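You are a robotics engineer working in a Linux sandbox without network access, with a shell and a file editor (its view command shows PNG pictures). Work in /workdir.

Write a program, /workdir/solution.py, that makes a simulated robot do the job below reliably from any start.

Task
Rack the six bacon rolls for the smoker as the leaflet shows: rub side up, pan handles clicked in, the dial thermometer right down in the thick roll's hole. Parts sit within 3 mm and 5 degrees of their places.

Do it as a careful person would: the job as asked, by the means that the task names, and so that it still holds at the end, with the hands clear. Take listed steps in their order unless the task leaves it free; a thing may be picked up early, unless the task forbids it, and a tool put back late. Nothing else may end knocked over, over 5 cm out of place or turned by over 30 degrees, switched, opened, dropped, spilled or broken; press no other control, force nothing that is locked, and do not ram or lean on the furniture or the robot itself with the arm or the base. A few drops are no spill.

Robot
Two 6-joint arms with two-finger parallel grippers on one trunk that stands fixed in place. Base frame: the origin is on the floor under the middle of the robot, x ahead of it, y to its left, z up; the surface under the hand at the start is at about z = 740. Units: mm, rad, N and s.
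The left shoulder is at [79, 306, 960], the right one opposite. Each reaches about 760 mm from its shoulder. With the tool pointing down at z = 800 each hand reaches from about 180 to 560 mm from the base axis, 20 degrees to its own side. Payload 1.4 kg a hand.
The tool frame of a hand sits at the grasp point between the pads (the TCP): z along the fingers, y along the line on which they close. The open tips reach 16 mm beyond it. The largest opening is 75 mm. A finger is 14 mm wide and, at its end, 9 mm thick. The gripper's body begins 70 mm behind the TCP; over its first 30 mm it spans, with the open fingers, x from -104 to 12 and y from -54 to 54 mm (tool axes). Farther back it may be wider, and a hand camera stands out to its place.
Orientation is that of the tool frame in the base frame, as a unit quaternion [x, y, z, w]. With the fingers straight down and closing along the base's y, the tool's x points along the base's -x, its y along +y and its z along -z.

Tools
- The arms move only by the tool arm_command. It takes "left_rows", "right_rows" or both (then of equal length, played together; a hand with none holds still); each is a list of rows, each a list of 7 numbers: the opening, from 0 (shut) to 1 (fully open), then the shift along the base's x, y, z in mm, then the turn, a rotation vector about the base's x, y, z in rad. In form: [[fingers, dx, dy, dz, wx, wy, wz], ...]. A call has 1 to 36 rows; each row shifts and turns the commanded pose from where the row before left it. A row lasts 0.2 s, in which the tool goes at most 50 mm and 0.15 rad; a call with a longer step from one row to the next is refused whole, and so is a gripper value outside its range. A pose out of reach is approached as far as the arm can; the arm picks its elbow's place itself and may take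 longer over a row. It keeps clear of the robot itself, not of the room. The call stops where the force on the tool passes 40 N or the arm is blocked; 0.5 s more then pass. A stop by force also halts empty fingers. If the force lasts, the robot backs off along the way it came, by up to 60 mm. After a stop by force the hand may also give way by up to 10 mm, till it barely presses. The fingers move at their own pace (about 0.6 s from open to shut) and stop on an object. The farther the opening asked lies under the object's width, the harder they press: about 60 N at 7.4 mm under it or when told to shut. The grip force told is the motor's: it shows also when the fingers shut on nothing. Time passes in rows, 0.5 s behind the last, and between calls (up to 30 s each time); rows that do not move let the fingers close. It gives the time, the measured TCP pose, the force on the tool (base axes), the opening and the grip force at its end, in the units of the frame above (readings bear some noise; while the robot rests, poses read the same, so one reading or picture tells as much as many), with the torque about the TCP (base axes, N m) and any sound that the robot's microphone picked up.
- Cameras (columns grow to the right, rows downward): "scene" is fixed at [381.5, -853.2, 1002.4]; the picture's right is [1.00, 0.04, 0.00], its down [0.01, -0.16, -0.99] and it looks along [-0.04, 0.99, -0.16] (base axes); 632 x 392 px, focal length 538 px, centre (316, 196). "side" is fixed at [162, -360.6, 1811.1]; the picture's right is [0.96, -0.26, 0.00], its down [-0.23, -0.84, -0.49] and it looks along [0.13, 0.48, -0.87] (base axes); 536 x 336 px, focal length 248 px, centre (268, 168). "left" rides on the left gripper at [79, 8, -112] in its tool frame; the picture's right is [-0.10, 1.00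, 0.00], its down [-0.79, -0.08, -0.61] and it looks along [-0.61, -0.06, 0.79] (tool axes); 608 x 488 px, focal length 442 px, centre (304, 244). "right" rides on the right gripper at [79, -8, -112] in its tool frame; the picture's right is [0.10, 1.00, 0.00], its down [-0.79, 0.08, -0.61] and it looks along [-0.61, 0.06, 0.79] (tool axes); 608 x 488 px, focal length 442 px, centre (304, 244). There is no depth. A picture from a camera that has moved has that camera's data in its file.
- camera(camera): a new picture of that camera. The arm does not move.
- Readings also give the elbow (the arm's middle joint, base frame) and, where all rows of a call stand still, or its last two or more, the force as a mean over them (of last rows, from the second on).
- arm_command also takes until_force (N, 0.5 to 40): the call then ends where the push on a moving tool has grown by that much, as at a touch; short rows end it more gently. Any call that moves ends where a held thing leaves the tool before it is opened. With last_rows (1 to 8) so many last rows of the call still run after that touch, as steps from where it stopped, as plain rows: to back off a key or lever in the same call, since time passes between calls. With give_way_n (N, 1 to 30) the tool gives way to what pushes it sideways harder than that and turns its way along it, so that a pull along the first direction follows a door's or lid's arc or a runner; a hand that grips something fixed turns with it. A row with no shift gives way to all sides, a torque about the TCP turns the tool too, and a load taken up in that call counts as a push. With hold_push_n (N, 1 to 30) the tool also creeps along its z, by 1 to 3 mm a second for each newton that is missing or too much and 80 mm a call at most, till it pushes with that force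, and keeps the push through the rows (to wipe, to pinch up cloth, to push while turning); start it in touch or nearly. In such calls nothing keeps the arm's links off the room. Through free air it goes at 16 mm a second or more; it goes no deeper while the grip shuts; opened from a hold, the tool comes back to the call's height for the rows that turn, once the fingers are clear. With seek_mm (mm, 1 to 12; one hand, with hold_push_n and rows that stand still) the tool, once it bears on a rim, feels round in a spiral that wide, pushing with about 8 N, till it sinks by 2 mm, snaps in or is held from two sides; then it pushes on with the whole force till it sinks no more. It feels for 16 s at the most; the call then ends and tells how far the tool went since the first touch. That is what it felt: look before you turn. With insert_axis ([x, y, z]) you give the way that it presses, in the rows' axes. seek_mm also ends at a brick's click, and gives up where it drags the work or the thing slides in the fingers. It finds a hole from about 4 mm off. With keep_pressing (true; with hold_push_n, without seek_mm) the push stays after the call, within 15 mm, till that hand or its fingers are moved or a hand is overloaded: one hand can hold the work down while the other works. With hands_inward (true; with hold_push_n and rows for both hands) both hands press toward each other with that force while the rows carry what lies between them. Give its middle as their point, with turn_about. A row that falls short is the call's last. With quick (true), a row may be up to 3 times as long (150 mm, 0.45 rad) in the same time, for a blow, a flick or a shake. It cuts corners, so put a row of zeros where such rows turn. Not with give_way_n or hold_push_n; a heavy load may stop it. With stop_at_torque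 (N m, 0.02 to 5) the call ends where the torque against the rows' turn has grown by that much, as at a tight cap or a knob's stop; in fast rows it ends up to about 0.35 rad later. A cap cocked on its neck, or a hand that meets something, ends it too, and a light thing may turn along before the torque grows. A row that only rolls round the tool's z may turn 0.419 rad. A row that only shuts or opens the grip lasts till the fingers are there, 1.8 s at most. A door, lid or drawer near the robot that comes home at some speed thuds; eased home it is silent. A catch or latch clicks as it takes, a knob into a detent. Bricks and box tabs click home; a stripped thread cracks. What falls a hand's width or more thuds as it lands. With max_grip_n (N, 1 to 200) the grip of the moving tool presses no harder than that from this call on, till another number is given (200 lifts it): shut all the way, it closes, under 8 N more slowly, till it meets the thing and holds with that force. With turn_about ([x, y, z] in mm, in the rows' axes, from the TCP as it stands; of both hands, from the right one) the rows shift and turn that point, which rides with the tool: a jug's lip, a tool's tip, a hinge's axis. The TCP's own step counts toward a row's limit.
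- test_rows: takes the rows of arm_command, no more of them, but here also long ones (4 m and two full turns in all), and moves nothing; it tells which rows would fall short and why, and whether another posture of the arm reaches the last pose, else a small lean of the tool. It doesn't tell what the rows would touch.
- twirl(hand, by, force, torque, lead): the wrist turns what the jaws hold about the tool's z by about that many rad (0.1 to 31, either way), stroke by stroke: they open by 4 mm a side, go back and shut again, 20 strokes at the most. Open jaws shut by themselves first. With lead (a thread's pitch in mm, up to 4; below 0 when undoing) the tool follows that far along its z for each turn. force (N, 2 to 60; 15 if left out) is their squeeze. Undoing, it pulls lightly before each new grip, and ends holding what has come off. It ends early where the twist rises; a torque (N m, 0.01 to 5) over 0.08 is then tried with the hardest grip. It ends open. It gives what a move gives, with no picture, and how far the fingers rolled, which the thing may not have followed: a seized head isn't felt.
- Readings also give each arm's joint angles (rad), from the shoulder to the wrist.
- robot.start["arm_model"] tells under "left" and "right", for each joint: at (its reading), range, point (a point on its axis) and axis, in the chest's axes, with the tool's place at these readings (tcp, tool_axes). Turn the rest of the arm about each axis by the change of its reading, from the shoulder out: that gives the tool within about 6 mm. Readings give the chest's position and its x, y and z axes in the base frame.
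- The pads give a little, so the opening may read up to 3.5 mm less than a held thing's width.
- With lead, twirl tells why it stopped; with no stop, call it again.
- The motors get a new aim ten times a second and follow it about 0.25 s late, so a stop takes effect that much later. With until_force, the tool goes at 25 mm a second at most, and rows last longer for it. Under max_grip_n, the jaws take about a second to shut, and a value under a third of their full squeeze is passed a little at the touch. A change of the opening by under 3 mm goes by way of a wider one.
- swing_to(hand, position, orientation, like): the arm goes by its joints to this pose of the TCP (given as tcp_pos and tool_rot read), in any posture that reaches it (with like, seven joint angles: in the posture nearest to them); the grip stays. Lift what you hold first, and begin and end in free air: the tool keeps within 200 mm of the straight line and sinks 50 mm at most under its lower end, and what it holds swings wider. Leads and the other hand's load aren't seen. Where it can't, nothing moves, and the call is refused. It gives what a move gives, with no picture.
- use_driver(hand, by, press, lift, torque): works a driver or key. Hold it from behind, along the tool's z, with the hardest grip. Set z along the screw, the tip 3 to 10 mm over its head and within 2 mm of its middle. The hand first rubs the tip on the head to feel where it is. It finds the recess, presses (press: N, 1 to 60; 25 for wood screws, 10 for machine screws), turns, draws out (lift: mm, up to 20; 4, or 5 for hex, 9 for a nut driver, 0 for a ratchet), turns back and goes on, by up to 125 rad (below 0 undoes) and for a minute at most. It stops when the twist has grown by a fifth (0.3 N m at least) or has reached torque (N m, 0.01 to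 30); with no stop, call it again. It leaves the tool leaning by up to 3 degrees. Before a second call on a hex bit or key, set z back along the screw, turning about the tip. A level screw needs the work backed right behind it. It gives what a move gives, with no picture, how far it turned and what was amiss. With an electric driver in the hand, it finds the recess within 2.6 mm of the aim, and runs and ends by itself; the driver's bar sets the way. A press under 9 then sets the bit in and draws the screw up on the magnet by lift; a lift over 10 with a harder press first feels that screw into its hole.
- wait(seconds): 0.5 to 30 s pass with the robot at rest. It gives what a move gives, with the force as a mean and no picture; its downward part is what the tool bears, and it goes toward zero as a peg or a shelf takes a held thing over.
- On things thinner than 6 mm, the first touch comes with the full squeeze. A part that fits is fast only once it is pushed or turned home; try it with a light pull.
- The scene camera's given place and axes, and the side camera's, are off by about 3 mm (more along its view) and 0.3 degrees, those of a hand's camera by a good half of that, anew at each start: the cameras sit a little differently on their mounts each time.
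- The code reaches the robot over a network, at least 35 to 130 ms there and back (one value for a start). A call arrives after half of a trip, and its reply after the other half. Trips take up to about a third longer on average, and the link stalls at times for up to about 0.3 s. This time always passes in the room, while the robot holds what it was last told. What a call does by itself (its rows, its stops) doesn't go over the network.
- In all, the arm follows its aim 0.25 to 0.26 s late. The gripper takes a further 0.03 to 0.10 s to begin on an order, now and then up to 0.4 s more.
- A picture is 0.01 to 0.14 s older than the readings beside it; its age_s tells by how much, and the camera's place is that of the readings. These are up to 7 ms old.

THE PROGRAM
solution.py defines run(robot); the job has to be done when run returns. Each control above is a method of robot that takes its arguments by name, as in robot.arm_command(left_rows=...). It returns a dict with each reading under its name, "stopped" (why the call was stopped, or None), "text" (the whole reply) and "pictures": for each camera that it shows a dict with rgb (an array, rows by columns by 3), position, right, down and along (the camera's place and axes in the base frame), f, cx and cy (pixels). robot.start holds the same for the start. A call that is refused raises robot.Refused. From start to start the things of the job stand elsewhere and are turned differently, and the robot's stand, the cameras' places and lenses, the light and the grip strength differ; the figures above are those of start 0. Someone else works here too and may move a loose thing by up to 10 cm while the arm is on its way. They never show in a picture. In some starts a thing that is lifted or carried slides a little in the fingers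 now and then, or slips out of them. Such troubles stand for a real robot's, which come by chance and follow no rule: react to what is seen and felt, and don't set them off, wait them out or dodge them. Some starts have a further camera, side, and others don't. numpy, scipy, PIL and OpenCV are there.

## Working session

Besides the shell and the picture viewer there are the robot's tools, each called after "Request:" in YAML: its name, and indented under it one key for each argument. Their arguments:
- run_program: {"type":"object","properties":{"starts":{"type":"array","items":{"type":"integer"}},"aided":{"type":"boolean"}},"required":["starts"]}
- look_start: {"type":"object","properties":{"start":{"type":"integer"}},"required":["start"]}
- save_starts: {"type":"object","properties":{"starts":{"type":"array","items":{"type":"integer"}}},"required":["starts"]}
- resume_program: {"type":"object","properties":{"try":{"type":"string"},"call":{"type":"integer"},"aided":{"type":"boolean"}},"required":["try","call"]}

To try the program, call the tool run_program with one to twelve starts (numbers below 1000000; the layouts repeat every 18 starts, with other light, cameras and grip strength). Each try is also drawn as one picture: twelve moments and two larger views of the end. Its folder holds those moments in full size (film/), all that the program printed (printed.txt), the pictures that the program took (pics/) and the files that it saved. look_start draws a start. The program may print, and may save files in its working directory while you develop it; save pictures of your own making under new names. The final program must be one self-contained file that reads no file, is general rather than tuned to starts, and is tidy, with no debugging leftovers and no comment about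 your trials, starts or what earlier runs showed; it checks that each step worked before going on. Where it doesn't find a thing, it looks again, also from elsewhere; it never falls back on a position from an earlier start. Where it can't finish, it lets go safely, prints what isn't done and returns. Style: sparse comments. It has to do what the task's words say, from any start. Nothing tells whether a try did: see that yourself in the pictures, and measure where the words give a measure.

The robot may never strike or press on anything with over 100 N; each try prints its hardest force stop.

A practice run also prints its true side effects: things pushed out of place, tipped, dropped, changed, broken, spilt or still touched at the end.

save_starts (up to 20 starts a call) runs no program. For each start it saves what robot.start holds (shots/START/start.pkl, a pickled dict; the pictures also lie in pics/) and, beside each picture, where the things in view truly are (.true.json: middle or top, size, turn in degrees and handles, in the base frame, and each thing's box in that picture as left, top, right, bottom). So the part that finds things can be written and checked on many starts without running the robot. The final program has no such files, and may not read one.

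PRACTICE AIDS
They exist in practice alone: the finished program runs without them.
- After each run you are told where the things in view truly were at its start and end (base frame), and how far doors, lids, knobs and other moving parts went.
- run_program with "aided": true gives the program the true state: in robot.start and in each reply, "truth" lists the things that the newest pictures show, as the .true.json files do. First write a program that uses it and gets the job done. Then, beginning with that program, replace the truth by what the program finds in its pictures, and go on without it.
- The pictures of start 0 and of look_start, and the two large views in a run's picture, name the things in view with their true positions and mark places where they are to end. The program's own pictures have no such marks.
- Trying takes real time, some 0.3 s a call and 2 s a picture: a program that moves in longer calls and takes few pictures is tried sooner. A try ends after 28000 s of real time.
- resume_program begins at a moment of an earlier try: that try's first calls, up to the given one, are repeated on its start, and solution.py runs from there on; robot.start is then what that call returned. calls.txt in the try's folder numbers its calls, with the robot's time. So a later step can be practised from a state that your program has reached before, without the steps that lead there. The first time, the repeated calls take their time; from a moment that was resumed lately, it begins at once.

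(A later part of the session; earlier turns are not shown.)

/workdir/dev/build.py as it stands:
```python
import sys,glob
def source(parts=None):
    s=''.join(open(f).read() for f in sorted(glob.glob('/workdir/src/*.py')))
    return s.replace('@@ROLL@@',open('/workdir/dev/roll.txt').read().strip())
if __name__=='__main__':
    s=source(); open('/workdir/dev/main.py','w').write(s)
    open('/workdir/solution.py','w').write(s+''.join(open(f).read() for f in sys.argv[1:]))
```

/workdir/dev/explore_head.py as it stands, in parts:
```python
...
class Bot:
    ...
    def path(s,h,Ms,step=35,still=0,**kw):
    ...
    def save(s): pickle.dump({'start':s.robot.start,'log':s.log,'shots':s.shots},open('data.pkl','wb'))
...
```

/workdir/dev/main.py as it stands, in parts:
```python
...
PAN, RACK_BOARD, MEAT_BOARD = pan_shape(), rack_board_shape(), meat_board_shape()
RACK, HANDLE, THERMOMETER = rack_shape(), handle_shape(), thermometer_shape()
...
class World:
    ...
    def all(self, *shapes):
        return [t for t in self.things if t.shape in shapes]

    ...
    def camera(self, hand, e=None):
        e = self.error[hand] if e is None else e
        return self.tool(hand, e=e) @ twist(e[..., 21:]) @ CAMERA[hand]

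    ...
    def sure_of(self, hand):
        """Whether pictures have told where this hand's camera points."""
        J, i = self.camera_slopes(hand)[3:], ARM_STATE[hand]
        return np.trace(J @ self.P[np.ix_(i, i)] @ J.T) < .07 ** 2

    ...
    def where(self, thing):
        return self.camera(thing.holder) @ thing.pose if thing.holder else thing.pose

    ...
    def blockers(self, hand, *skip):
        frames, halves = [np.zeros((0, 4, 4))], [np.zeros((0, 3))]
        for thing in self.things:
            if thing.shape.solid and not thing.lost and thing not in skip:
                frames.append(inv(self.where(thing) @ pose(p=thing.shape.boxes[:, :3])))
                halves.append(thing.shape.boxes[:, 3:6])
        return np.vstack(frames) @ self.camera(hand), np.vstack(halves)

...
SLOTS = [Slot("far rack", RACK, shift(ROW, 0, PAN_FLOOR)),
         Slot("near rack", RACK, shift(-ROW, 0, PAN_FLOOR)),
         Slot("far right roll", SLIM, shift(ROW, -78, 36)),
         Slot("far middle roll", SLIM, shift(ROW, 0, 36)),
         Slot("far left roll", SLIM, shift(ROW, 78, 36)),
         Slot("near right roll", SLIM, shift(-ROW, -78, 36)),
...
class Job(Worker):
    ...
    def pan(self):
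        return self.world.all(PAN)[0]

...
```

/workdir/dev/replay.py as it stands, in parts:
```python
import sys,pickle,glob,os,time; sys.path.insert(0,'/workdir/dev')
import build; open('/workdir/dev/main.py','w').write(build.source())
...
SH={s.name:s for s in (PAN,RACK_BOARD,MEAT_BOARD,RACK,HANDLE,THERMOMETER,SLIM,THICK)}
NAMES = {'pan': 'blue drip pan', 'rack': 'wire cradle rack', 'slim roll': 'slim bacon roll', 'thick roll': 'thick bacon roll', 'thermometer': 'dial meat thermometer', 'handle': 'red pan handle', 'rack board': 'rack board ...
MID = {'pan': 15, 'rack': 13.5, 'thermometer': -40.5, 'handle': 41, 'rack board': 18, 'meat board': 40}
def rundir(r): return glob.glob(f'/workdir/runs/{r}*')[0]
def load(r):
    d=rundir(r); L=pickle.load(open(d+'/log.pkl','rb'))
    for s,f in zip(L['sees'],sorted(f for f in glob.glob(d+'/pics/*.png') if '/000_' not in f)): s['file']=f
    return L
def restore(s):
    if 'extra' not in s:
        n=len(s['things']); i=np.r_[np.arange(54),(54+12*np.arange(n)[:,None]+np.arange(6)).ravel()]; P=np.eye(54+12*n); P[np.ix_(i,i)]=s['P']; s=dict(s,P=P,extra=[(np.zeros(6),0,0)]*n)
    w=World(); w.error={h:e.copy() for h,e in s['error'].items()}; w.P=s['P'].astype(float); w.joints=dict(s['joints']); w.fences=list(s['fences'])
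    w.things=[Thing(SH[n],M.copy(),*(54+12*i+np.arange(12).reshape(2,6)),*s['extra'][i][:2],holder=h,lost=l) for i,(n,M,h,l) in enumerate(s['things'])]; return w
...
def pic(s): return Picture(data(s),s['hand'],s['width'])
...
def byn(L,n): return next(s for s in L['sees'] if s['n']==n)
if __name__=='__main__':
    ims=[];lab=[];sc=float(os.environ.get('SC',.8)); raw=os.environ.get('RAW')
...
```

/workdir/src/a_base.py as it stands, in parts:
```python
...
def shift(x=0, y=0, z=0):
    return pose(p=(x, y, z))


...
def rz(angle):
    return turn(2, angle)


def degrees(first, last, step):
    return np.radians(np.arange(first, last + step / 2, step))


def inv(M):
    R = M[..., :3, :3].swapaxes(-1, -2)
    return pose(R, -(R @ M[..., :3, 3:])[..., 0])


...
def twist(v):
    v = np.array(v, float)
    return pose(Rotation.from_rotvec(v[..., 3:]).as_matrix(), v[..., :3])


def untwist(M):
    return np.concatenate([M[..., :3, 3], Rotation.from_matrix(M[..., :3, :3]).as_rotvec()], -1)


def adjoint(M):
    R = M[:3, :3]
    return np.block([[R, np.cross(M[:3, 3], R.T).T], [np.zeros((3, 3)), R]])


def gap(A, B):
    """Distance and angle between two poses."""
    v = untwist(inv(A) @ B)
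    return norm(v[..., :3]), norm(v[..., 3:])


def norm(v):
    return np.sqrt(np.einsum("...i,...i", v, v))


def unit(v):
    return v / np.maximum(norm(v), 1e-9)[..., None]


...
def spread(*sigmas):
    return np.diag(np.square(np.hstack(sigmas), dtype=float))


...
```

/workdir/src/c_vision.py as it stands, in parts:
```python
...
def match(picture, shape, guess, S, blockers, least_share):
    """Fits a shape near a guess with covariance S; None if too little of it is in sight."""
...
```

```bash
cd /workdir; pkill -f "top -bn1" ; kill $(pgrep -f "sleep 100") 2>/dev/null; sed -n 8,14p tmp/top.txt | cut -c1-100; ls -l --time-style=full-iso runs/017*/log.pkl | cut -c45-; cat > dev/seg.sh <<'E'
#!/bin/bash
# seg.sh RUN FROM TO [width]: notes between call numbers
awk -v a=$2 -v b=$3 '{ if (match($0,/#[0-9]+/)) n=substr($0,RSTART+1,RLENGTH-1)+0; if (n>=a && n<=b) print }' /workdir/runs/$1*/notes.txt | sed 's/ [0-9.]*s / /; s/  */ /g; s/\.0\b//g' | cut -c1-${4:-170}
E
chmod +x dev/seg.sh; dev/seg.sh 017_start17 112 136; echo; dev/seg.sh 017_start3 60 95 150 | grep -v m#
```

```text
10:19:00
  PID USER      PR  NI    VIRT    RES    SHR S  %CPU  %MEM     TIME+ COMMAND
 4003 agent     20   0  508708 127668  51596 R  95.6   3.1   0:23.76 python3.13
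 4031 agent     20   0  512468 131520  51776 R  76.5   3.2   0:15.06 python3.13
   41 root      39  19       0      0      0 R  14.3   0.0   0:03.91 khugepaged
 3877 root      20   0       0      0      0 I   4.8   0.0   0:00.88 kdamond.0
    1 root      10 -10   70264  17628   9040 S   0.0   0.4   0:19.29 process_a+
 10:29:41.515331429 +0000 runs/017_start10/log.pkl
 10:38:26.783331429 +0000 runs/017_start13/log.pkl
 10:22:46.579331429 +0000 runs/017_start17/log.pkl
 10:25:31.999331429 +0000 runs/017_start2/log.pkl
 10:25:55.723331429 +0000 runs/017_start3/log.pkl
 10:39:30.675331429 +0000 runs/017_start7/log.pkl
 #112 l thick 0.71/0.2, slim3 0.80/1
 #115 l thick 0.73/0.3, slim3 0.77/1 (1.7,-1.5,1.1;-0,-2)
PUT slim3 w=41.6 final=True at [474.5 -86.9 775.9] z=[0.37, -0.14, -0.92] intool [-0.5 -1.4 7.2]
 #117 l pan 0.94/0.2, slim3 0.77/1* (-2.1,0.3,1.4;-0,-2), rack1 0.81/0.3, handle0 0.80/0.5
 m#118 [0.9 0.2 5.4 0.3 0.1 0. ] F [-0.1, 0.1, -0.6]
 m#119 [ 0.4 -0.3 3.1 0. -0.2 -0.3] F [1.6, -2.1, 1.1]
 #120 l pan 0.86/0.2, slim3 0.76/1 (-3.2,0,2.8;-1,-2), rack1 0.92/0.2, handle0 0.79/0.3
 m#121 [-0.1 -2.2 1.4 -0.5 -0.1 -0.3] F [0.1, 1.1, 7.6]
 #122 l slim3 0.75/1 (-5.6,-0.2,1.2;0,0), handle0 0.76/0.2* (-2.9,-0.5,-1.3;-0,2)
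 m#123 [-0.3 -2.5 2.7 -0.8 0.3 -0.3] F [2.2, -1.7, -0.9]
 m#124 [ 0.1 -0.8 3.1 -0.3 -0.1 -0. ] F [1.9, -1.5, -0.8]
 #125 l pan 0.83/0.2, slim3 0.74/1 (-3,-0.4,1.3;-0,-1), rack1 0.85/0.2, handle0 0.81/0.4 (-0.1,-1.5,-0.8;-1,1)
 m#126 [ 0.3 -1. 0.8 -0.2 -0.1 -0.1] F [-0.2, 0.7, 4.3]
 #127 l slim3 0.74/1 (-3.6,-0.1,0.3;-0,-1), handle0 0.68/0.2 (0.6,-2.1,-1.2;-1,1)
 #130 l pan 0.94/0.2, slim3 0.82/1 (-1.7,-1.8,0.5;-1,1), rack1 0.81/0.4, rackB 0.93/0.2, handle0 0.78/0.8 (1.1,-2,-1;-1,1)
 => off [ 2.3 -0.9 0.1 -0.9 0.5 -0.6]
 #132 l pan 0.96/0.3, slim3 0.85/1 (-1.2,-1.9,0.1;-1,1), rack1 0.85/0.7, rackB 0.89/0.3, handle0 0.76/0.4 (1,-1.9,-0.9;-1,1)
 #134 l pan 0.85/0.3, slim3 0.83/1 (-0.7,-1.9,0.1;-1,2), rack0 0.87/0.4, rack1 0.90/0.2, rackB 0.83/0.5, handle1 0.84/0.6
WORK_ON far right roll

 #60 right hand out of reach, approached as far as the arm can: row 1 (row 1: the arm would meet the robot's body; short by 6 mm and 0 rad) F [0.4, -0
 #61 right hand out of reach, approached as far as the arm can: row 1 (row 1: the arm would meet the robot's body; short by 6 mm and 0 rad) F [0, -0.1
 #62 right hand out of reach, approached as far as the arm can: row 1 (row 1: the arm would meet the robot's body; short by 6 mm and 0 rad) F [0.5, -0
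 #63 right hand out of reach, approached as far as the arm can: row 1 (row 1: the arm would meet the robot's body; short by 6 mm and 0 rad) F [0.2, 0.
 #64 r rack1 0.95/0.6
 #65 right hand out of reach, approached as far as the arm can: row 1 (row 1: the arm would meet the robot's body; short by 4 mm and 0 rad) F [-0.4, -
 #66 right hand out of reach, approached as far as the arm can: row 1 (row 1: the arm would meet the robot's body; short by 4 mm and 0 rad) F [-0.2, 0
 #67 right hand out of reach, approached as far as the arm can: row 1 (row 1: the arm would meet the robot's body; short by 4 mm and 0 rad) F [-0.1, -
 #68 right hand out of reach, approached as far as the arm can: row 1 (row 1: the arm would meet the robot's body; short by 4 mm and 0 rad) F [-0.2, 0
 #69 right hand out of reach, approached as far as the arm can: row 1 (row 1: the arm would meet the robot's body; short by 4 mm and 0 rad) F [0, 0.7,
 #70 right hand out of reach, approached as far as the arm can: row 1 (row 1: the arm would meet the robot's body; short by 3 mm and 0 rad) F [0, 0.2,
 #71 r rack1 0.95/0.6
 #72 right hand out of reach, approached as far as the arm can: row 1 (row 1: the arm would meet the robot's body; short by 4 mm and 0 rad) F [0.4, -0
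 #73 right hand out of reach, approached as far as the arm can: row 1 (row 1: the arm would meet the robot's body; short by 3 mm and 0 rad) F [-1.2, -
 #74 right hand out of reach, approached as far as the arm can: row 1 (row 1: the arm would meet the robot's body; short by 4 mm and 0 rad) F [-0.5, -
 #75 right hand out of reach, approached as far as the arm can: row 1 (row 1: the arm would meet the robot's body; short by 3 mm and 0 rad) F [-0.5, 0
 #76 right hand out of reach, approached as far as the arm can: row 1 (row 1: the arm would meet the robot's body; short by 4 mm and 0 rad) F [0.4, 0.
 #77 right hand out of reach, approached as far as the arm can: row 1 (row 1: the arm would meet the robot's body; short by 4 mm and 0 rad) F [0.6, 0.
MISHAP missed the rack
BACK_OFF 
WORK_ON near rack
LOCATE rack1
 #82 r pan 0.89/0.2, rack0 0.94/0.2, handle0 0.86/0.3, handle1 0.90/0.3, rackB 0.98/0.4, rack1 0.90/0.9
PICK rack1 right w=58 at [ 240.7 -260.3 750.1] z=[-0, -0, -1] y=[-1, -0.01, 0]
 #84 r pan 0.75/0.2, rack1 0.96/0.6
 #85 right hand out of reach, approached as far as the arm can: row 6 (row 6: the arm would meet the robot's body; short by 7 mm and 0 rad) F [-0.2, 0
 #86 right hand out of reach, approached as far as the arm can: row 1 (row 1: the arm would meet the robot's body; short by 6 mm and 0 rad) F [-0.3, 0
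 #87 right hand out of reach, approached as far as the arm can: row 1 (row 1: the arm would meet the robot's body; short by 6 mm and 0 rad) F [-0.3, -
 #88 right hand out of reach, approached as far as the arm can: row 1 (row 1: the arm would meet the robot's body; short by 6 mm and 0 rad) F [1.2, -0
 #89 right hand out of reach, approached as far as the arm can: row 1 (row 1: the arm would meet the robot's body; short by 6 mm and 0 rad) F [-0.4, 0
 #90 right hand out of reach, approached as far as the arm can: row 1 (row 1: the arm would meet the robot's body; short by 6 mm and 0 rad) F [0.2, 0.
 #91 r rack1 0.95/0.6
 #92 right hand out of reach, approached as far as the arm can: row 1 (row 1: the arm would meet the robot's body; short by 4 mm and 0 rad) F [0.3, 0.
 #93 right hand out of reach, approached as far as the arm can: row 1 (row 1: the arm would meet the robot's body; short by 4 mm and 0 rad) F [-0.5, 1
 #94 right hand out of reach, approached as far as the arm can: row 1 (row 1: the arm would meet the robot's body; short by 4 mm and 0 rad) F [0.1, 0.
 #95 right hand out of reach, approached as far as the arm can: row 1 (row 1: the arm would meet the robot's body; short by 4 mm and 0 rad) F [-0.3, -
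```

```bash
cd /workdir && cat > dev/track.py <<'E'
"""true offsets of the things in the pan, whenever they change while not held"""
import sys; sys.path.insert(0,'/workdir/dev')
from replay import *
def offs(truth,pan):
    o={}
    for t in truth:
        for sl in SLOTS:
            if NAMES[sl.shape.name]!=t['name'] or sl.shape is THERMOMETER: continue
            e=np.array(t['centre'])-pan-sl.offset[:3,3]-(0,0,MID.get(sl.shape.name,0))
            if norm(e[:2])<25 and abs(e[2])<1.6:
                per=180 if sl.shape.two_way else 360; o[sl.name]=(round(e[0],1),round(e[1],1),(t['yaw']+90+per/2)%per-per/2,t['tilt'])
    return o
if __name__=='__main__':
  for r in sys.argv[1:]:
    L=pickle.load(open(rundir(r)+'/log.pkl','rb')); last={}; out=[]
    for s in L['sees']:
        for t in s['truth'] or []:
            if t['name']==NAMES['pan']: pan=np.r_[t['centre'][:2],740]
        if 'pan' not in dir(): continue
        held=[h for n,M,h,l in s['post']['things'] if h]
        for k,v in offs(s['truth'],pan).items():
            if k not in last or abs(np.subtract(v,last[k])).max()>1.1:
                out.append(f"#{s['n']} {''.join(w[0] for w in k.split())}({v[0]:.0f},{v[1]:.0f};{v[2]:.0f}"+(f"/{v[3]}" if v[3]>2 else '')+")"); last[k]=v
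    print(r,' '.join(out))
E
python dev/track.py 017_start7 017_start13 017_start2 017_start10; grep -n "WORK_ON left handle" -A32 runs/017_start7/notes.txt | head -34 | cut -d- -f2- | sed 's/ [0-9.]*s / /; s/  */ /g; s/\.0\b//g' | cut -c1-160
```

```text
017_start7 #46 fr(-0,-1;0) #73 nr(0,-1;0) #91 frr(-1,0;0) #94 frr(-1,0;0) #113 fmr(-0,1;-1) #130 flr(2,1;0) #150 nrr(-1,1;-1) #177 nlr(0,-1;-2) #199 nlr(-1,1;0) #221 tr(-1,1;0) #291 flr(1,0;3) #318 flr(1,-2;6) #318 nlr(0,-1;-2) #338 nr(-2,-1;1) #338 flr(1,-6;4) #338 nlr(-2,-3;-3) #367 nlr(-2,-4;-6) #375 flr(1,-8;0) #400 flr(-1,-8;0) #420 flr(-3,-5;6) #427 nlr(0,-4;-9/3) #434 nlr(-1,-5;-9/5) #439 fr(-0,-3;0) #439 nlr(-2,-7;-9/3) #442 nrr(0,-1;0) #445 nlr(-4,-4;4) #465 nlr(-4,-6;3) #515 frr(-1,-2;0)
017_start13 #44 fr(-1,-1;0) #89 nr(-2,-1;0) #93 nr(0,-1;0) #113 frr(-0,1;0) #151 fmr(2,1;-2/3) #157 fmr(5,-1;-2/3) #162 fmr(3,1;-1/3) #165 fmr(4,1;-2) #183 flr(7,-2;-1/4) #189 flr(7,-3;-2) #196 flr(-0,2;-2) #202 flr(2,-1;-2) #212 flr(2,-1;-1) #227 nrr(1,0;0) #230 nrr(0,2;0) #258 nrr(-1,0;0) #261 nr(0,1;0) #278 nlr(0,1;0) #296 tr(0,0;-1) #301 tr(1,-1;-1) #331 tr(3,-1;-3/4) #351 nr(1,-2;0) #351 nrr(0,-2;-1) #351 nlr(1,-3;0) #351 tr(3,-3;-3) #373 nlr(4,-4;0) #383 tr(4,-2;-2/6) #401 nr(2,-4;0) #401 tr(4,-4;-3) #429 tr(3,0;-2/5) #446 tr(0,-4;-2/5) #449 nrr(1,-4;-1) #449 tr(0,-5;-1) #471 tr(-1,-1;0) #538 lh(0,0;0) #585 rh(1,0;-1)
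017_start2 #62 fr(-0,-1;0) #85 nr(0,0;0) #124 frr(-2,1;-1/5) #130 frr(-0,-2;-1/6) #133 frr(-0,-3;-1) #154 frr(1,1;0) #157 frr(1,1;0) #173 fmr(-0,1;0) #192 flr(1,1;0) #208 nrr(1,0;0)
017_start10 #47 fr(-0,0;0) #70 nr(0,1;0) #90 frr(2,1;0) #114 fmr(-1,1;1) #117 fmr(-1,2;0) #133 flr(-0,1;0) #152 nrr(0,1;0) #169 nlr(0,2;0/3) #185 nlr(2,2;0) #196 nlr(7,-4;0/3) #203 nlr(3,-2;0) #208 nr(0,-1;0) #208 nlr(2,-2;-2) #230 nlr(0,1;0) #246 tr(1,1;-1) #291 rh(0,0;0) #310 lh(0,0;0)
194:WORK_ON left handle
PICK handle0 right w=19 at [ 509.4 -340.8 754.1] z=[0, -0, -1] y=[-1, 0.02, -0]
 #255 r pan 0.87/0.2, slim2 0.62/0.6, rack0 0.96/0.1, handle0 0.82/0.4, rackB 0.98/0.2
 #257 r pan 0.91/0.2, slim2 0.68/0.3, handle0 0.85/0.6
 #259 r pan 0.89/0.2, handle0 0.82/0.6
 #263 r pan 0.90/0.2, slim2!! 0.56/0.9**, handle0 0.72/0.6 (0.3,-1.3,0.8;1,0)
PUT handle0 w=17.4 final=True at [376.9 70.1 747.9] z=[-0, -0.02, -1] intool [-0.2 2.6 78.2]
 #265 r pan 0.83/0.2, slim1 0.80/1, meatB 0.96/0.3, slim4 0.83/0.3, rack0 0.88/0.2, handle0 0.74/0.6 (3.4,3,4;1,-1)
 m#266 [-8.2 -9.7 24.2 -2. 1.8 0. ] F [2.7, 3, -0.9]
 m#267 [-6.9 -8. 29. -1.3 1.3 -0.1] F [2.3, 3, -1.2]
 m#268 [-6. -6.7 27.1 -1.3 1.1 -0.1] F [3.2, 2.8, -0.3]
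 m#269 [-1. -1.1 26.3 -0.3 0.1 0.1] F [-2.7, -2.8, -0.5]
 m#270 [-0.3 -0.5 26.9 -0.1 -0. 0.1] F [-1, 0.2, -0.8]
 m#271 [-0.4 -0.4 26. -0.2 0.1 0.1] F [-1.7, -1.3, 0.5]
 #272 r slim1 0.82/0.7, slim3 0.71/0.4, slim4 0.83/0.9, handle0 0.74/0.6 (1.3,3.6,3.6;1,0)
 m#273 [ 0.1 -0.3 25.3 -0.1 -0.1 -0.2] F [-2.1, -2.2, -0.3]
 #274 r slim1 0.82/0.7, slim3 0.67/0.3, meatB 0.96/0.2, slim4 0.85/0.8, handle0 0.72/0.6 (1.9,2.9,2.4;1,0)
 m#275 [-1.9 -0.9 21.3 0. 0.1 -0.1] F [1.4, 1.4, 12.7]
 m#276 [ 0.1 0.4 29.2 0.2 0.1 -0.2] F [2.9, 3.7, -0.7]
 #277 r pan 0.77/0.1, slim1 0.82/0.7, slim3 0.71/0.4, meatB 0.93/0.2, slim4 0.85/0.9, rack0 0.87/0.2, handle0 0.72/0.6 (1.3,1.8,3.5;1,-0)
 m#278 [-0.2 -1.3 24.9 0.1 -0.2 -0.1] F [-1.9, -2.5, -0.7]
 m#279 [ 2.9 2.8 25.1 0.7 -0.7 0.1] F [0.5, 0.6, -1.3]
 m#280 [16.3 23.4 26.7 4.4 -2.6 1. ] F [-5.9, -6.5, 2.2]
 m#281 [-1. -2.8 21.2 -0.7 0.1 -0.4] F [-3.4, -4.1, -1.6]
 m#282 [ 7.1 4.1 22.6 0.5 -1.4 -0.1] F [0, 1.4, -0.7]
 m#283 [ 2.7 0.9 23.3 0.3 -0.4 -0.2] F [0, 0.6, -2.2]
 #284 r pan 0.67/0.1, slim1 0.83/0.7, slim3 0.68/0.3, meatB 0.92/0.2, slim4 0.84/0.7, rack0 0.89/0.2, handle0 0.54/0.5* (-0.1,6.7,3.2;1,-6)
 m#285 [-24.3 -25.9 32.3 -4.6 4.8 -0.2] F [-2.3, -3.3, -0.5]
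 m#286 [ 0.2 -0.2 27.4 0. -0.1 -0.3] F [-2.5, -2.6, -0.8]
 m#287 [ 0.1 -1.1 26.2 -0.1 -0.1 -0.3] F [1.4, 0.4, -0.7]
 m#288 [-0.6 -0.7 25.6 -0.2 -0.1 -0.3] F [-1, -1.6, -0.2]
 m#289 [ 0.6 1.1 26. -0. -0.2 0.1] F [1.2, 1.4, 0.6]
 m#290 [-0.4 -1. 23.5 -0.2 0. 0. ] F [1.8, 2.1, -0.3]
-
```

```bash
cd /workdir && python - <<'E'
import sys; sys.path.insert(0,'/workdir/dev')
from replay import *
L=load('017_start7'); prev=None
for n,name,kw,r in L['calls']:
    if 262<=n<=287:
        rows=np.array(kw['right_rows']); s=rows[:,1:].sum(0); p=np.array(r['right_tcp_pos'])
        print(n,len(rows),'cmd',s[:3].round(1),np.degrees(s[3:]).round(1),'got',(p-prev).round(1),np.delete(r['right_joint angles'],2).round(2) if 'right_joint angles' in r else [k for k in r],round(r['time'],1))
    prev=np.array(r['right_tcp_pos'])
E
```

```text
262 9 cmd [-0.1 -0.4 39.8] [-0.2  0.   0.1] got [-1.7 -0.8 36.8] [ 0.04  0.65  1.36  1.04  1.57 -1.53] 449.2
264 22 cmd [-148.9  422.9    5.8] [  8.5   4.2 -91.1] got [-132.3  441.7    4.7] [0.86 1.13 0.47 1.38 1.58 0.88] 455.0
266 7 cmd [-15.3 -18.4 -24.6] [-4.4  4.4  0.1] got [-21.9 -26.1 -26.5] [0.86 1.12 0.6  1.41 1.57 0.88] 457.4
267 3 cmd [5.4 6.5 2.1] [ 1.8 -1.6 -0. ] got [0.8 0.9 5.1] [0.86 1.11 0.6  1.41 1.57 0.88] 458.7
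268 2 cmd [ 4.6  5.6 -2.4] [ 1.2 -1.2  0.1] got [ 0.6  1.3 -1.8] [0.86 1.11 0.61 1.4  1.57 0.88] 459.7
269 2 cmd [ 3.9  4.3 -0.8] [ 1.1 -1.   0.1] got [ 3.7  4.4 -0.2] [0.86 1.11 0.61 1.37 1.57 0.88] 461.0
270 2 cmd [ 0.5  0.3 -0.3] [ 0.2 -0.  -0. ] got [0.6 0.3 0.7] [0.86 1.11 0.6  1.37 1.57 0.88] 462.0
271 2 cmd [ 0.2  0.2 -0.7] [ 0.  0. -0.] got [ 0.   0.2 -1. ] [0.86 1.11 0.61 1.37 1.57 0.88] 463.1
273 2 cmd [1.6 1.2 0. ] [ 0.1 -0.1  0.1] got [ 1.8  1.2 -0.3] [0.86 1.13 0.58 1.38 1.57 0.88] 464.6
275 6 cmd [  0.3   0.4 -11.1] [ 0.3 -0.1  0.1] got [-1.5 -0.5 -3.2] [0.86 1.1  0.64 1.34 1.57 0.88] 467.0
276 6 cmd [-0.1 -0.2 16. ] [-0.  0. -0.] got [1.8 0.9 7.9] [0.86 1.12 0.57 1.38 1.57 0.88] 468.8
278 2 cmd [ 1.3  0.6 -4.3] [-0.1  0.8 -0.2] got [ 0.7 -0.9 -4.7] [0.85 1.13 0.57 1.38 1.56 0.88] 470.4
279 2 cmd [0.2 0.7 0.2] [-0.1  0.1  0.1] got [2.4 3.3 0.5] [0.85 1.14 0.54 1.39 1.56 0.88] 471.4
280 2 cmd [-1.3 -1.3 -0. ] [-0.4  0.4 -0.1] got [10.6 15.2  2.8] [0.85 1.18 0.46 1.36 1.55 0.86] 472.5
281 5 cmd [-12.4 -16.6  -2.8] [-4.1  2.6 -1. ] got [-14.1 -19.4  -7.6] [0.85 1.15 0.56 1.4  1.57 0.89] 474.1
282 2 cmd [0.6 1.4 3.6] [ 0.5 -0.1  0.4] got [6.  5.3 2.1] [0.85 1.16 0.52 1.39 1.57 0.88] 475.2
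283 2 cmd [-4.5 -3.   2. ] [-0.4  1.2  0.1] got [-3.  -3.   0.4] [0.85 1.15 0.54 1.4  1.56 0.88] 476.3
285 5 cmd [-1.9  0.6  1.4] [-0.2 -4.1 -0.6] got [-21.  -19.8   5.5] [0.87 1.05 0.72 1.39 1.61 0.91] 478.5
286 6 cmd [17.5 19.3 -3.5] [ 4.4 -4.7  0.1] got [18.1 19.7 -1.8] [0.87 1.03 0.74 1.26 1.62 0.91] 480.6
287 2 cmd [-0.1  0.  -1. ] [-0.   0.   0.1] got [ 0.  -0.7 -1.2] [0.87 1.03 0.75 1.26 1.62 0.91] 481.6
```

```bash
cd /workdir && cat > tmp/trk.py <<'E'
import sys; sys.path.insert(0,'/workdir/dev')
from replay import *
D=[]
for d in glob.glob('/workdir/runs/01[6-9]*')+glob.glob('/workdir/runs/02*'):
    L=pickle.load(open(d+'/log.pkl','rb')); prev=None
    for n,name,kw,r in L['calls']:
        h='left' if 'left_rows' in kw else 'right'
        if prev and not r['stopped'] and 'out of reach' not in r['text'] and norm(np.array(r[h+'_ft_force']))<7 and norm(np.array(prev[h+'_ft_force']))<7:
            rows=np.array(kw[h+'_rows']); s=rows[:,1:4].sum(0); got=np.array(r[h+'_tcp_pos'])-prev[h+'_tcp_pos']; q=np.delete(r[h+'_joint angles'],2)
            if len(rows)>1: D.append((norm(got-s),norm(s),*q))
        prev=r
D=np.array(D)
for k,edges in ((4,[.3,.45,.5,.55,.6,.65,.7,.75,.8,.9,1,1.2,1.5,2,2.5,3]),(5,[-2,0,.5,1,1.2,1.3,1.4,1.45,1.5,1.6])):
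    for a,b in zip(edges,edges[1:]):
        e=D[(D[:,k]>a)&(D[:,k]<=b)&((D[:,4]>.8)|(k==4)),0]
        if len(e): print(f'{a}-{b}: n={len(e)} {np.median(e):.1f}/{np.percentile(e,90):.1f}/{e.max():.0f}',end=' | ')
    print('\n')
E
python tmp/trk.py
```

```text
0.3-0.45: n=2 4.5/6.1/6 | 0.45-0.5: n=2 14.9/23.1/25 | 0.5-0.55: n=5 3.5/6.0/7 | 0.55-0.6: n=16 2.2/9.1/14 | 0.6-0.65: n=16 1.8/3.8/6 | 0.65-0.7: n=10 2.1/4.6/6 | 0.7-0.75: n=34 1.8/5.1/28 | 0.75-0.8: n=46 1.7/5.4/15 | 0.8-0.9: n=81 1.7/4.0/10 | 0.9-1: n=68 1.7/3.8/5 | 1-1.2: n=397 1.4/3.5/16 | 1.2-1.5: n=226 1.7/3.6/8 | 1.5-2: n=276 1.6/3.3/10 | 2-2.5: n=165 1.5/3.3/8 | 2.5-3: n=35 1.2/2.0/2 | 

0-0.5: n=88 1.1/4.1/8 | 0.5-1: n=640 1.5/3.5/12 | 1-1.2: n=269 1.6/3.9/16 | 1.2-1.3: n=69 1.7/3.7/10 | 1.3-1.4: n=145 1.6/3.0/5 | 1.4-1.45: n=37 1.9/3.2/6 | 
```

```bash
cd /workdir && dev/seg.sh 017_start10 283 312 130 | grep -v "m#" | tail -14; SC=.85 C=3 python dev/replay.py 017_start7:265,272 017_start17:122 017_start10:285,302,304 2>&1 | tail -1
```

```text
PICK handle1 left w=19 at [378.4 -94.1 750.9] z=[0.12, 0, -0.99] y=[0, 1, 0]
 #294 l slim1 0.77/0.2, slim3 0.80/0.9 (-0.1,-1.6,-0.1;0,3), slim4 0.83/0.8 (0.2,-2,0.2;-0,2), rack1 0.92/0.2, handle0 0.95/0.2, r
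 #296 l pan 0.82/0.1, slim1 0.77/0.3, slim3 0.83/0.6 (-0.1,-1.6,-0.1;1,3), slim4 0.84/0.6 (0.2,-2,0.2;-0,2), rack1 0.91/0.2, handl
 #298 l pan 0.88/0.1, slim1 0.74/0.4, slim3 0.79/0.5 (-0.2,-1.6,-0.1;0,3), slim4 0.87/0.6 (0.1,-2.1,0.2;-0,2), rack1 0.90/0.1, han
 #300 heard: pop F [-1, 1.3, -0.4]
 #301 l slim1 0.76/0.3, slim3 0.82/0.8 (-0.2,-1.6,-0.2;0,3), slim4 0.83/0.9 (0.1,-2,0.2;-0,2), rack1 0.91/0.2, handle0 0.81/0.4, r
PUT handle1 w=17.1 final=True at [382.2 185.6 747.9] z=[0.12, 0, -0.99] intool [ 7.2 -0.2 76.7]
 #303 l slim0 0.72/0.3, slim2 0.77/0.8, slim3 0.83/0.9 (-0.2,-1.6,-0.2;0,3), meatB 0.98/0.3, rack1 0.93/0.2, handle1 0.81/0.5 (-0.
 #305 l pan 0.82/0.1, slim0 0.73/0.4, slim2 0.79/0.7, slim3 0.82/0.8 (-0.1,-1.6,-0.2;0,3), meatB 0.99/0.2, rack1 0.90/0.2, handle1
 #307 heard: snap F [-0.3, 0.7, 16.1]
 #310 l pan 0.82/0.1, slim0 0.74/0.4, slim2 0.77/0.5, slim3 0.82/0.9 (-0.1,-1.6,-0.2;0,3), rack1 0.89/0.3, handle1 0.84/0.5
 => off [ 0.3 -0.2 0.6 -0.5 0.1 -0.4]
WORK_ON right handle
PICK handle0 right w=19 at [ 518.4 -191.7 754.1] z=[0, 0, -1] y=[-1, -0.04, -0]
StopIteration
```

```bash
cd /workdir && SC=.8 C=3 python dev/replay.py 017_start7:265,272 017_start17:122 017_start10:303,305,310 2>&1 | tail -1
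```

```text
(no output)
```

View /workdir/tmp/m.png

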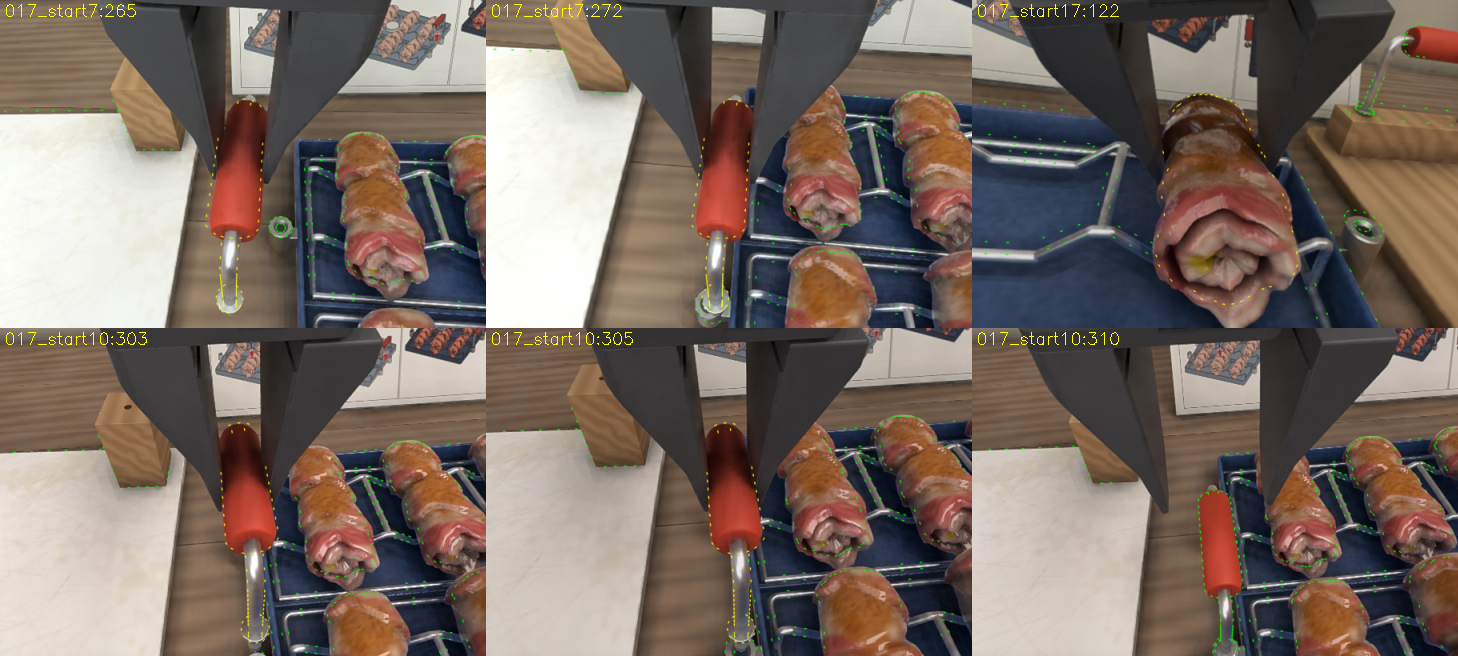

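```bash
cd /workdir && cat > dev/rolldata.py <<'E'
"""samples of (picture, true roll pose in the camera)"""
import sys; sys.path.insert(0,'/workdir/dev')
from replay import *
def tpose(t,name): return shift(*t['centre'])@rz(np.radians(t['yaw']+90))@shift(z=-MID.get(name,0))
def collect(runs):
    out=[]
    for r in runs:
        L=load(r); pan=None; last={}
        for s in L['sees']:
            if not s['truth']: continue
            for t in s['truth']:
                if t['name']==NAMES['pan']: pan=tpose(t,'pan')
            w=restore(s['post']); h=s['hand']
            if pan is None or not w.all(PAN) or not w.sure_of(h): continue
            G=pan@inv(w.all(PAN)[0].pose)
            if G[0,0]<0: G=pan@rz(np.pi)@inv(w.all(PAN)[0].pose)
            C=G@w.camera(h)
            # camera from the pan and racks alone, at their true poses
            H=np.linalg.inv(spread([2.5]*3,[.01]*3)); g=np.zeros(6); p=None
            rolls=[(t,n) for t in s['truth'] for n in ('slim roll','thick roll') if t['name']==NAMES[n] and t['tilt']<=1 and any(m[0]==n and m[2] and m[2][1]>.62 and m[2][2]>.55 and norm((C@m[2][0])[:3,3]-t['centre'])<12 for m in s['matches'])]
            rolls=[(t,n) for t,n in rolls if min([gap(inv(C)@tpose(t,n),M)[0] for M in last.get((n,tuple(t['centre'])),[])]+[99])>15]
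            if not rolls: continue
            p=pic(s)
            for n,sig in (('pan',(.1,.001)),('rack',(.4,.004)),('meat board',(.4,.005))):
                for t in s['truth']:
                    if t['name']!=NAMES[n] or t['tilt']>0 or t['centre'][2]>(765 if n=='rack' else 790): continue
                    M=inv(C)@tpose(t,n)
                    if n=='rack' and t['centre'][2]<760: M=M@shift(z=757.5-t['centre'][2])
                    A=adjoint(inv(M)); own=[u for u in w.all(SH[n]) if norm((G@w.where(u))[:3,3]-t['centre'])<50]
                    m=match(p,SH[n],M,A@spread([2.5]*3,[.01]*3)@A.T,w.blockers(h,*own),.08)
                    if m and m.quality>.8:
                        R=m.covariance+spread(sig[0],sig[0],.2,.001,.001,sig[1]); W=np.linalg.inv(R); H+=A.T@W@A; g-=A.T@W@untwist(inv(M)@m.pose)
            Sc=np.linalg.inv(H); C=C@twist(Sc@g)
            for t,n in rolls:
                M=inv(C)@tpose(t,n); A=adjoint(inv(M)); last.setdefault((n,tuple(t['centre'])),[]).append(M)
                own=[u for u in w.all(SH[n]) if norm((G@w.where(u))[:3,3]-t['centre'])<20]
                out.append(dict(run=r,n=s['n'],name=n,M=M,S=A@Sc@A.T+spread([.3]*3,.008,.008,.005),blockers=w.blockers(h,*own),file=s['file'],data=s['data'],hand=h,width=s['width'],held=any(u.holder for u in own),z=t['centre'][2]))
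    return out
if __name__=='__main__':
    D=collect(sys.argv[2:]); pickle.dump(D,open(sys.argv[1],'wb')); print(len(D))
E
(python dev/rolldata.py tmp/rd_a.pkl 011_start4 016_start2 016_start7 017_start2 017_start10 017_start17 016_start3 &  python dev/rolldata.py tmp/rd_b.pkl 017_start7 017_start13 016_start13 010_start0 010_start12 010_start16 010_start3 ; wait)
cat > dev/rolleval.py <<'E'
import sys; sys.path.insert(0,'/workdir/dev')
from replay import *
from multiprocessing import Pool
cv2.setNumThreads(1)
def one(d):
    m=match(pic(d),SH[d['name']],d['M'],spread([2]*3,[.03]*3),d['blockers'],.3)
    if m is None: return np.full(15,np.nan)
    v=untwist(inv(d['M'])@m.pose); eye=inv(d['M'])[:3,3]; u=unit(eye); dep=v[:3]@u
    return np.r_[v[:3]-dep*u,np.degrees(v[3:]),100*dep/norm(eye),m.quality,eye,np.sqrt(u@d['S'][:3,:3]@u),d['held'],d['name']=='thick roll',m.share]
def alldata(): return sum((pickle.load(open(f,'rb')) for f in sorted(glob.glob('/workdir/tmp/rd_*.pkl'))),[])
if __name__=='__main__':
    D=alldata()
    with Pool(2) as p: E=np.array(p.map(one,D))
    np.save('/workdir/tmp/re.npy',E); E=E[E[:,11]<1.3]; dist=norm(E[:,8:11]); az=np.degrees(np.arctan2(E[:,9],E[:,8]))
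    print('lateral xyz, rot xyz, depth %, quality: median / mad')
    for k,sel in dict(all=dist>0,held=E[:,12]>0,near=(dist<200)&(E[:,12]==0),far=dist>=200,open=abs(az)>135,side=abs(abs(az)-90)<45,closed=abs(az)<45,thick=E[:,13]>0).items():
        e=E[sel,:8]; print(f'{k:7s}{sel.sum():4d}',np.median(e,0).round(2),(1.48*np.median(abs(e-np.median(e,0)),0)).round(2))
E
python dev/rolleval.py
```

```text
405
466
lateral xyz, rot xyz, depth %, quality: median / mad
all     605 [ 0.08 -0.47  0.2  -0.2  -0.    0.24  0.74  0.81] [0.53 0.88 0.36 1.4  1.08 0.82 0.77 0.04]
held    114 [ 0.25 -0.69  0.26 -0.5  -0.1   0.16  1.05  0.79] [0.39 0.49 0.34 0.86 0.88 0.42 0.91 0.02]
near    101 [ 0.08 -0.71  0.25 -0.8   0.08  0.12  1.11  0.83] [0.51 0.61 0.27 1.33 0.94 0.68 0.68 0.02]
far     390 [ 0.01 -0.24  0.16  0.17  0.02  0.34  0.58  0.82] [0.55 1.   0.39 1.41 1.13 0.99 0.69 0.03]
open    451 [ 0.1  -0.59  0.19 -0.31 -0.01  0.25  0.65  0.82] [0.48 0.84 0.34 1.3  1.   0.69 0.76 0.04]
side    145 [-0.05 -0.17  0.25  0.22  0.19  0.27  0.95  0.81] [0.72 0.92 0.41 1.72 1.51 1.42 0.76 0.04]
closed    9 [ 0.27  0.3  -0.08  0.59 -0.34 -0.1   0.89  0.74] [0.56 0.4  0.25 1.14 1.06 0.43 1.13 0.03]
thick    49 [ 0.28 -0.08  0.13 -0.06 -0.09  0.4   1.27  0.81] [0.45 0.75 0.22 0.9  0.84 0.68 0.77 0.05]
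```

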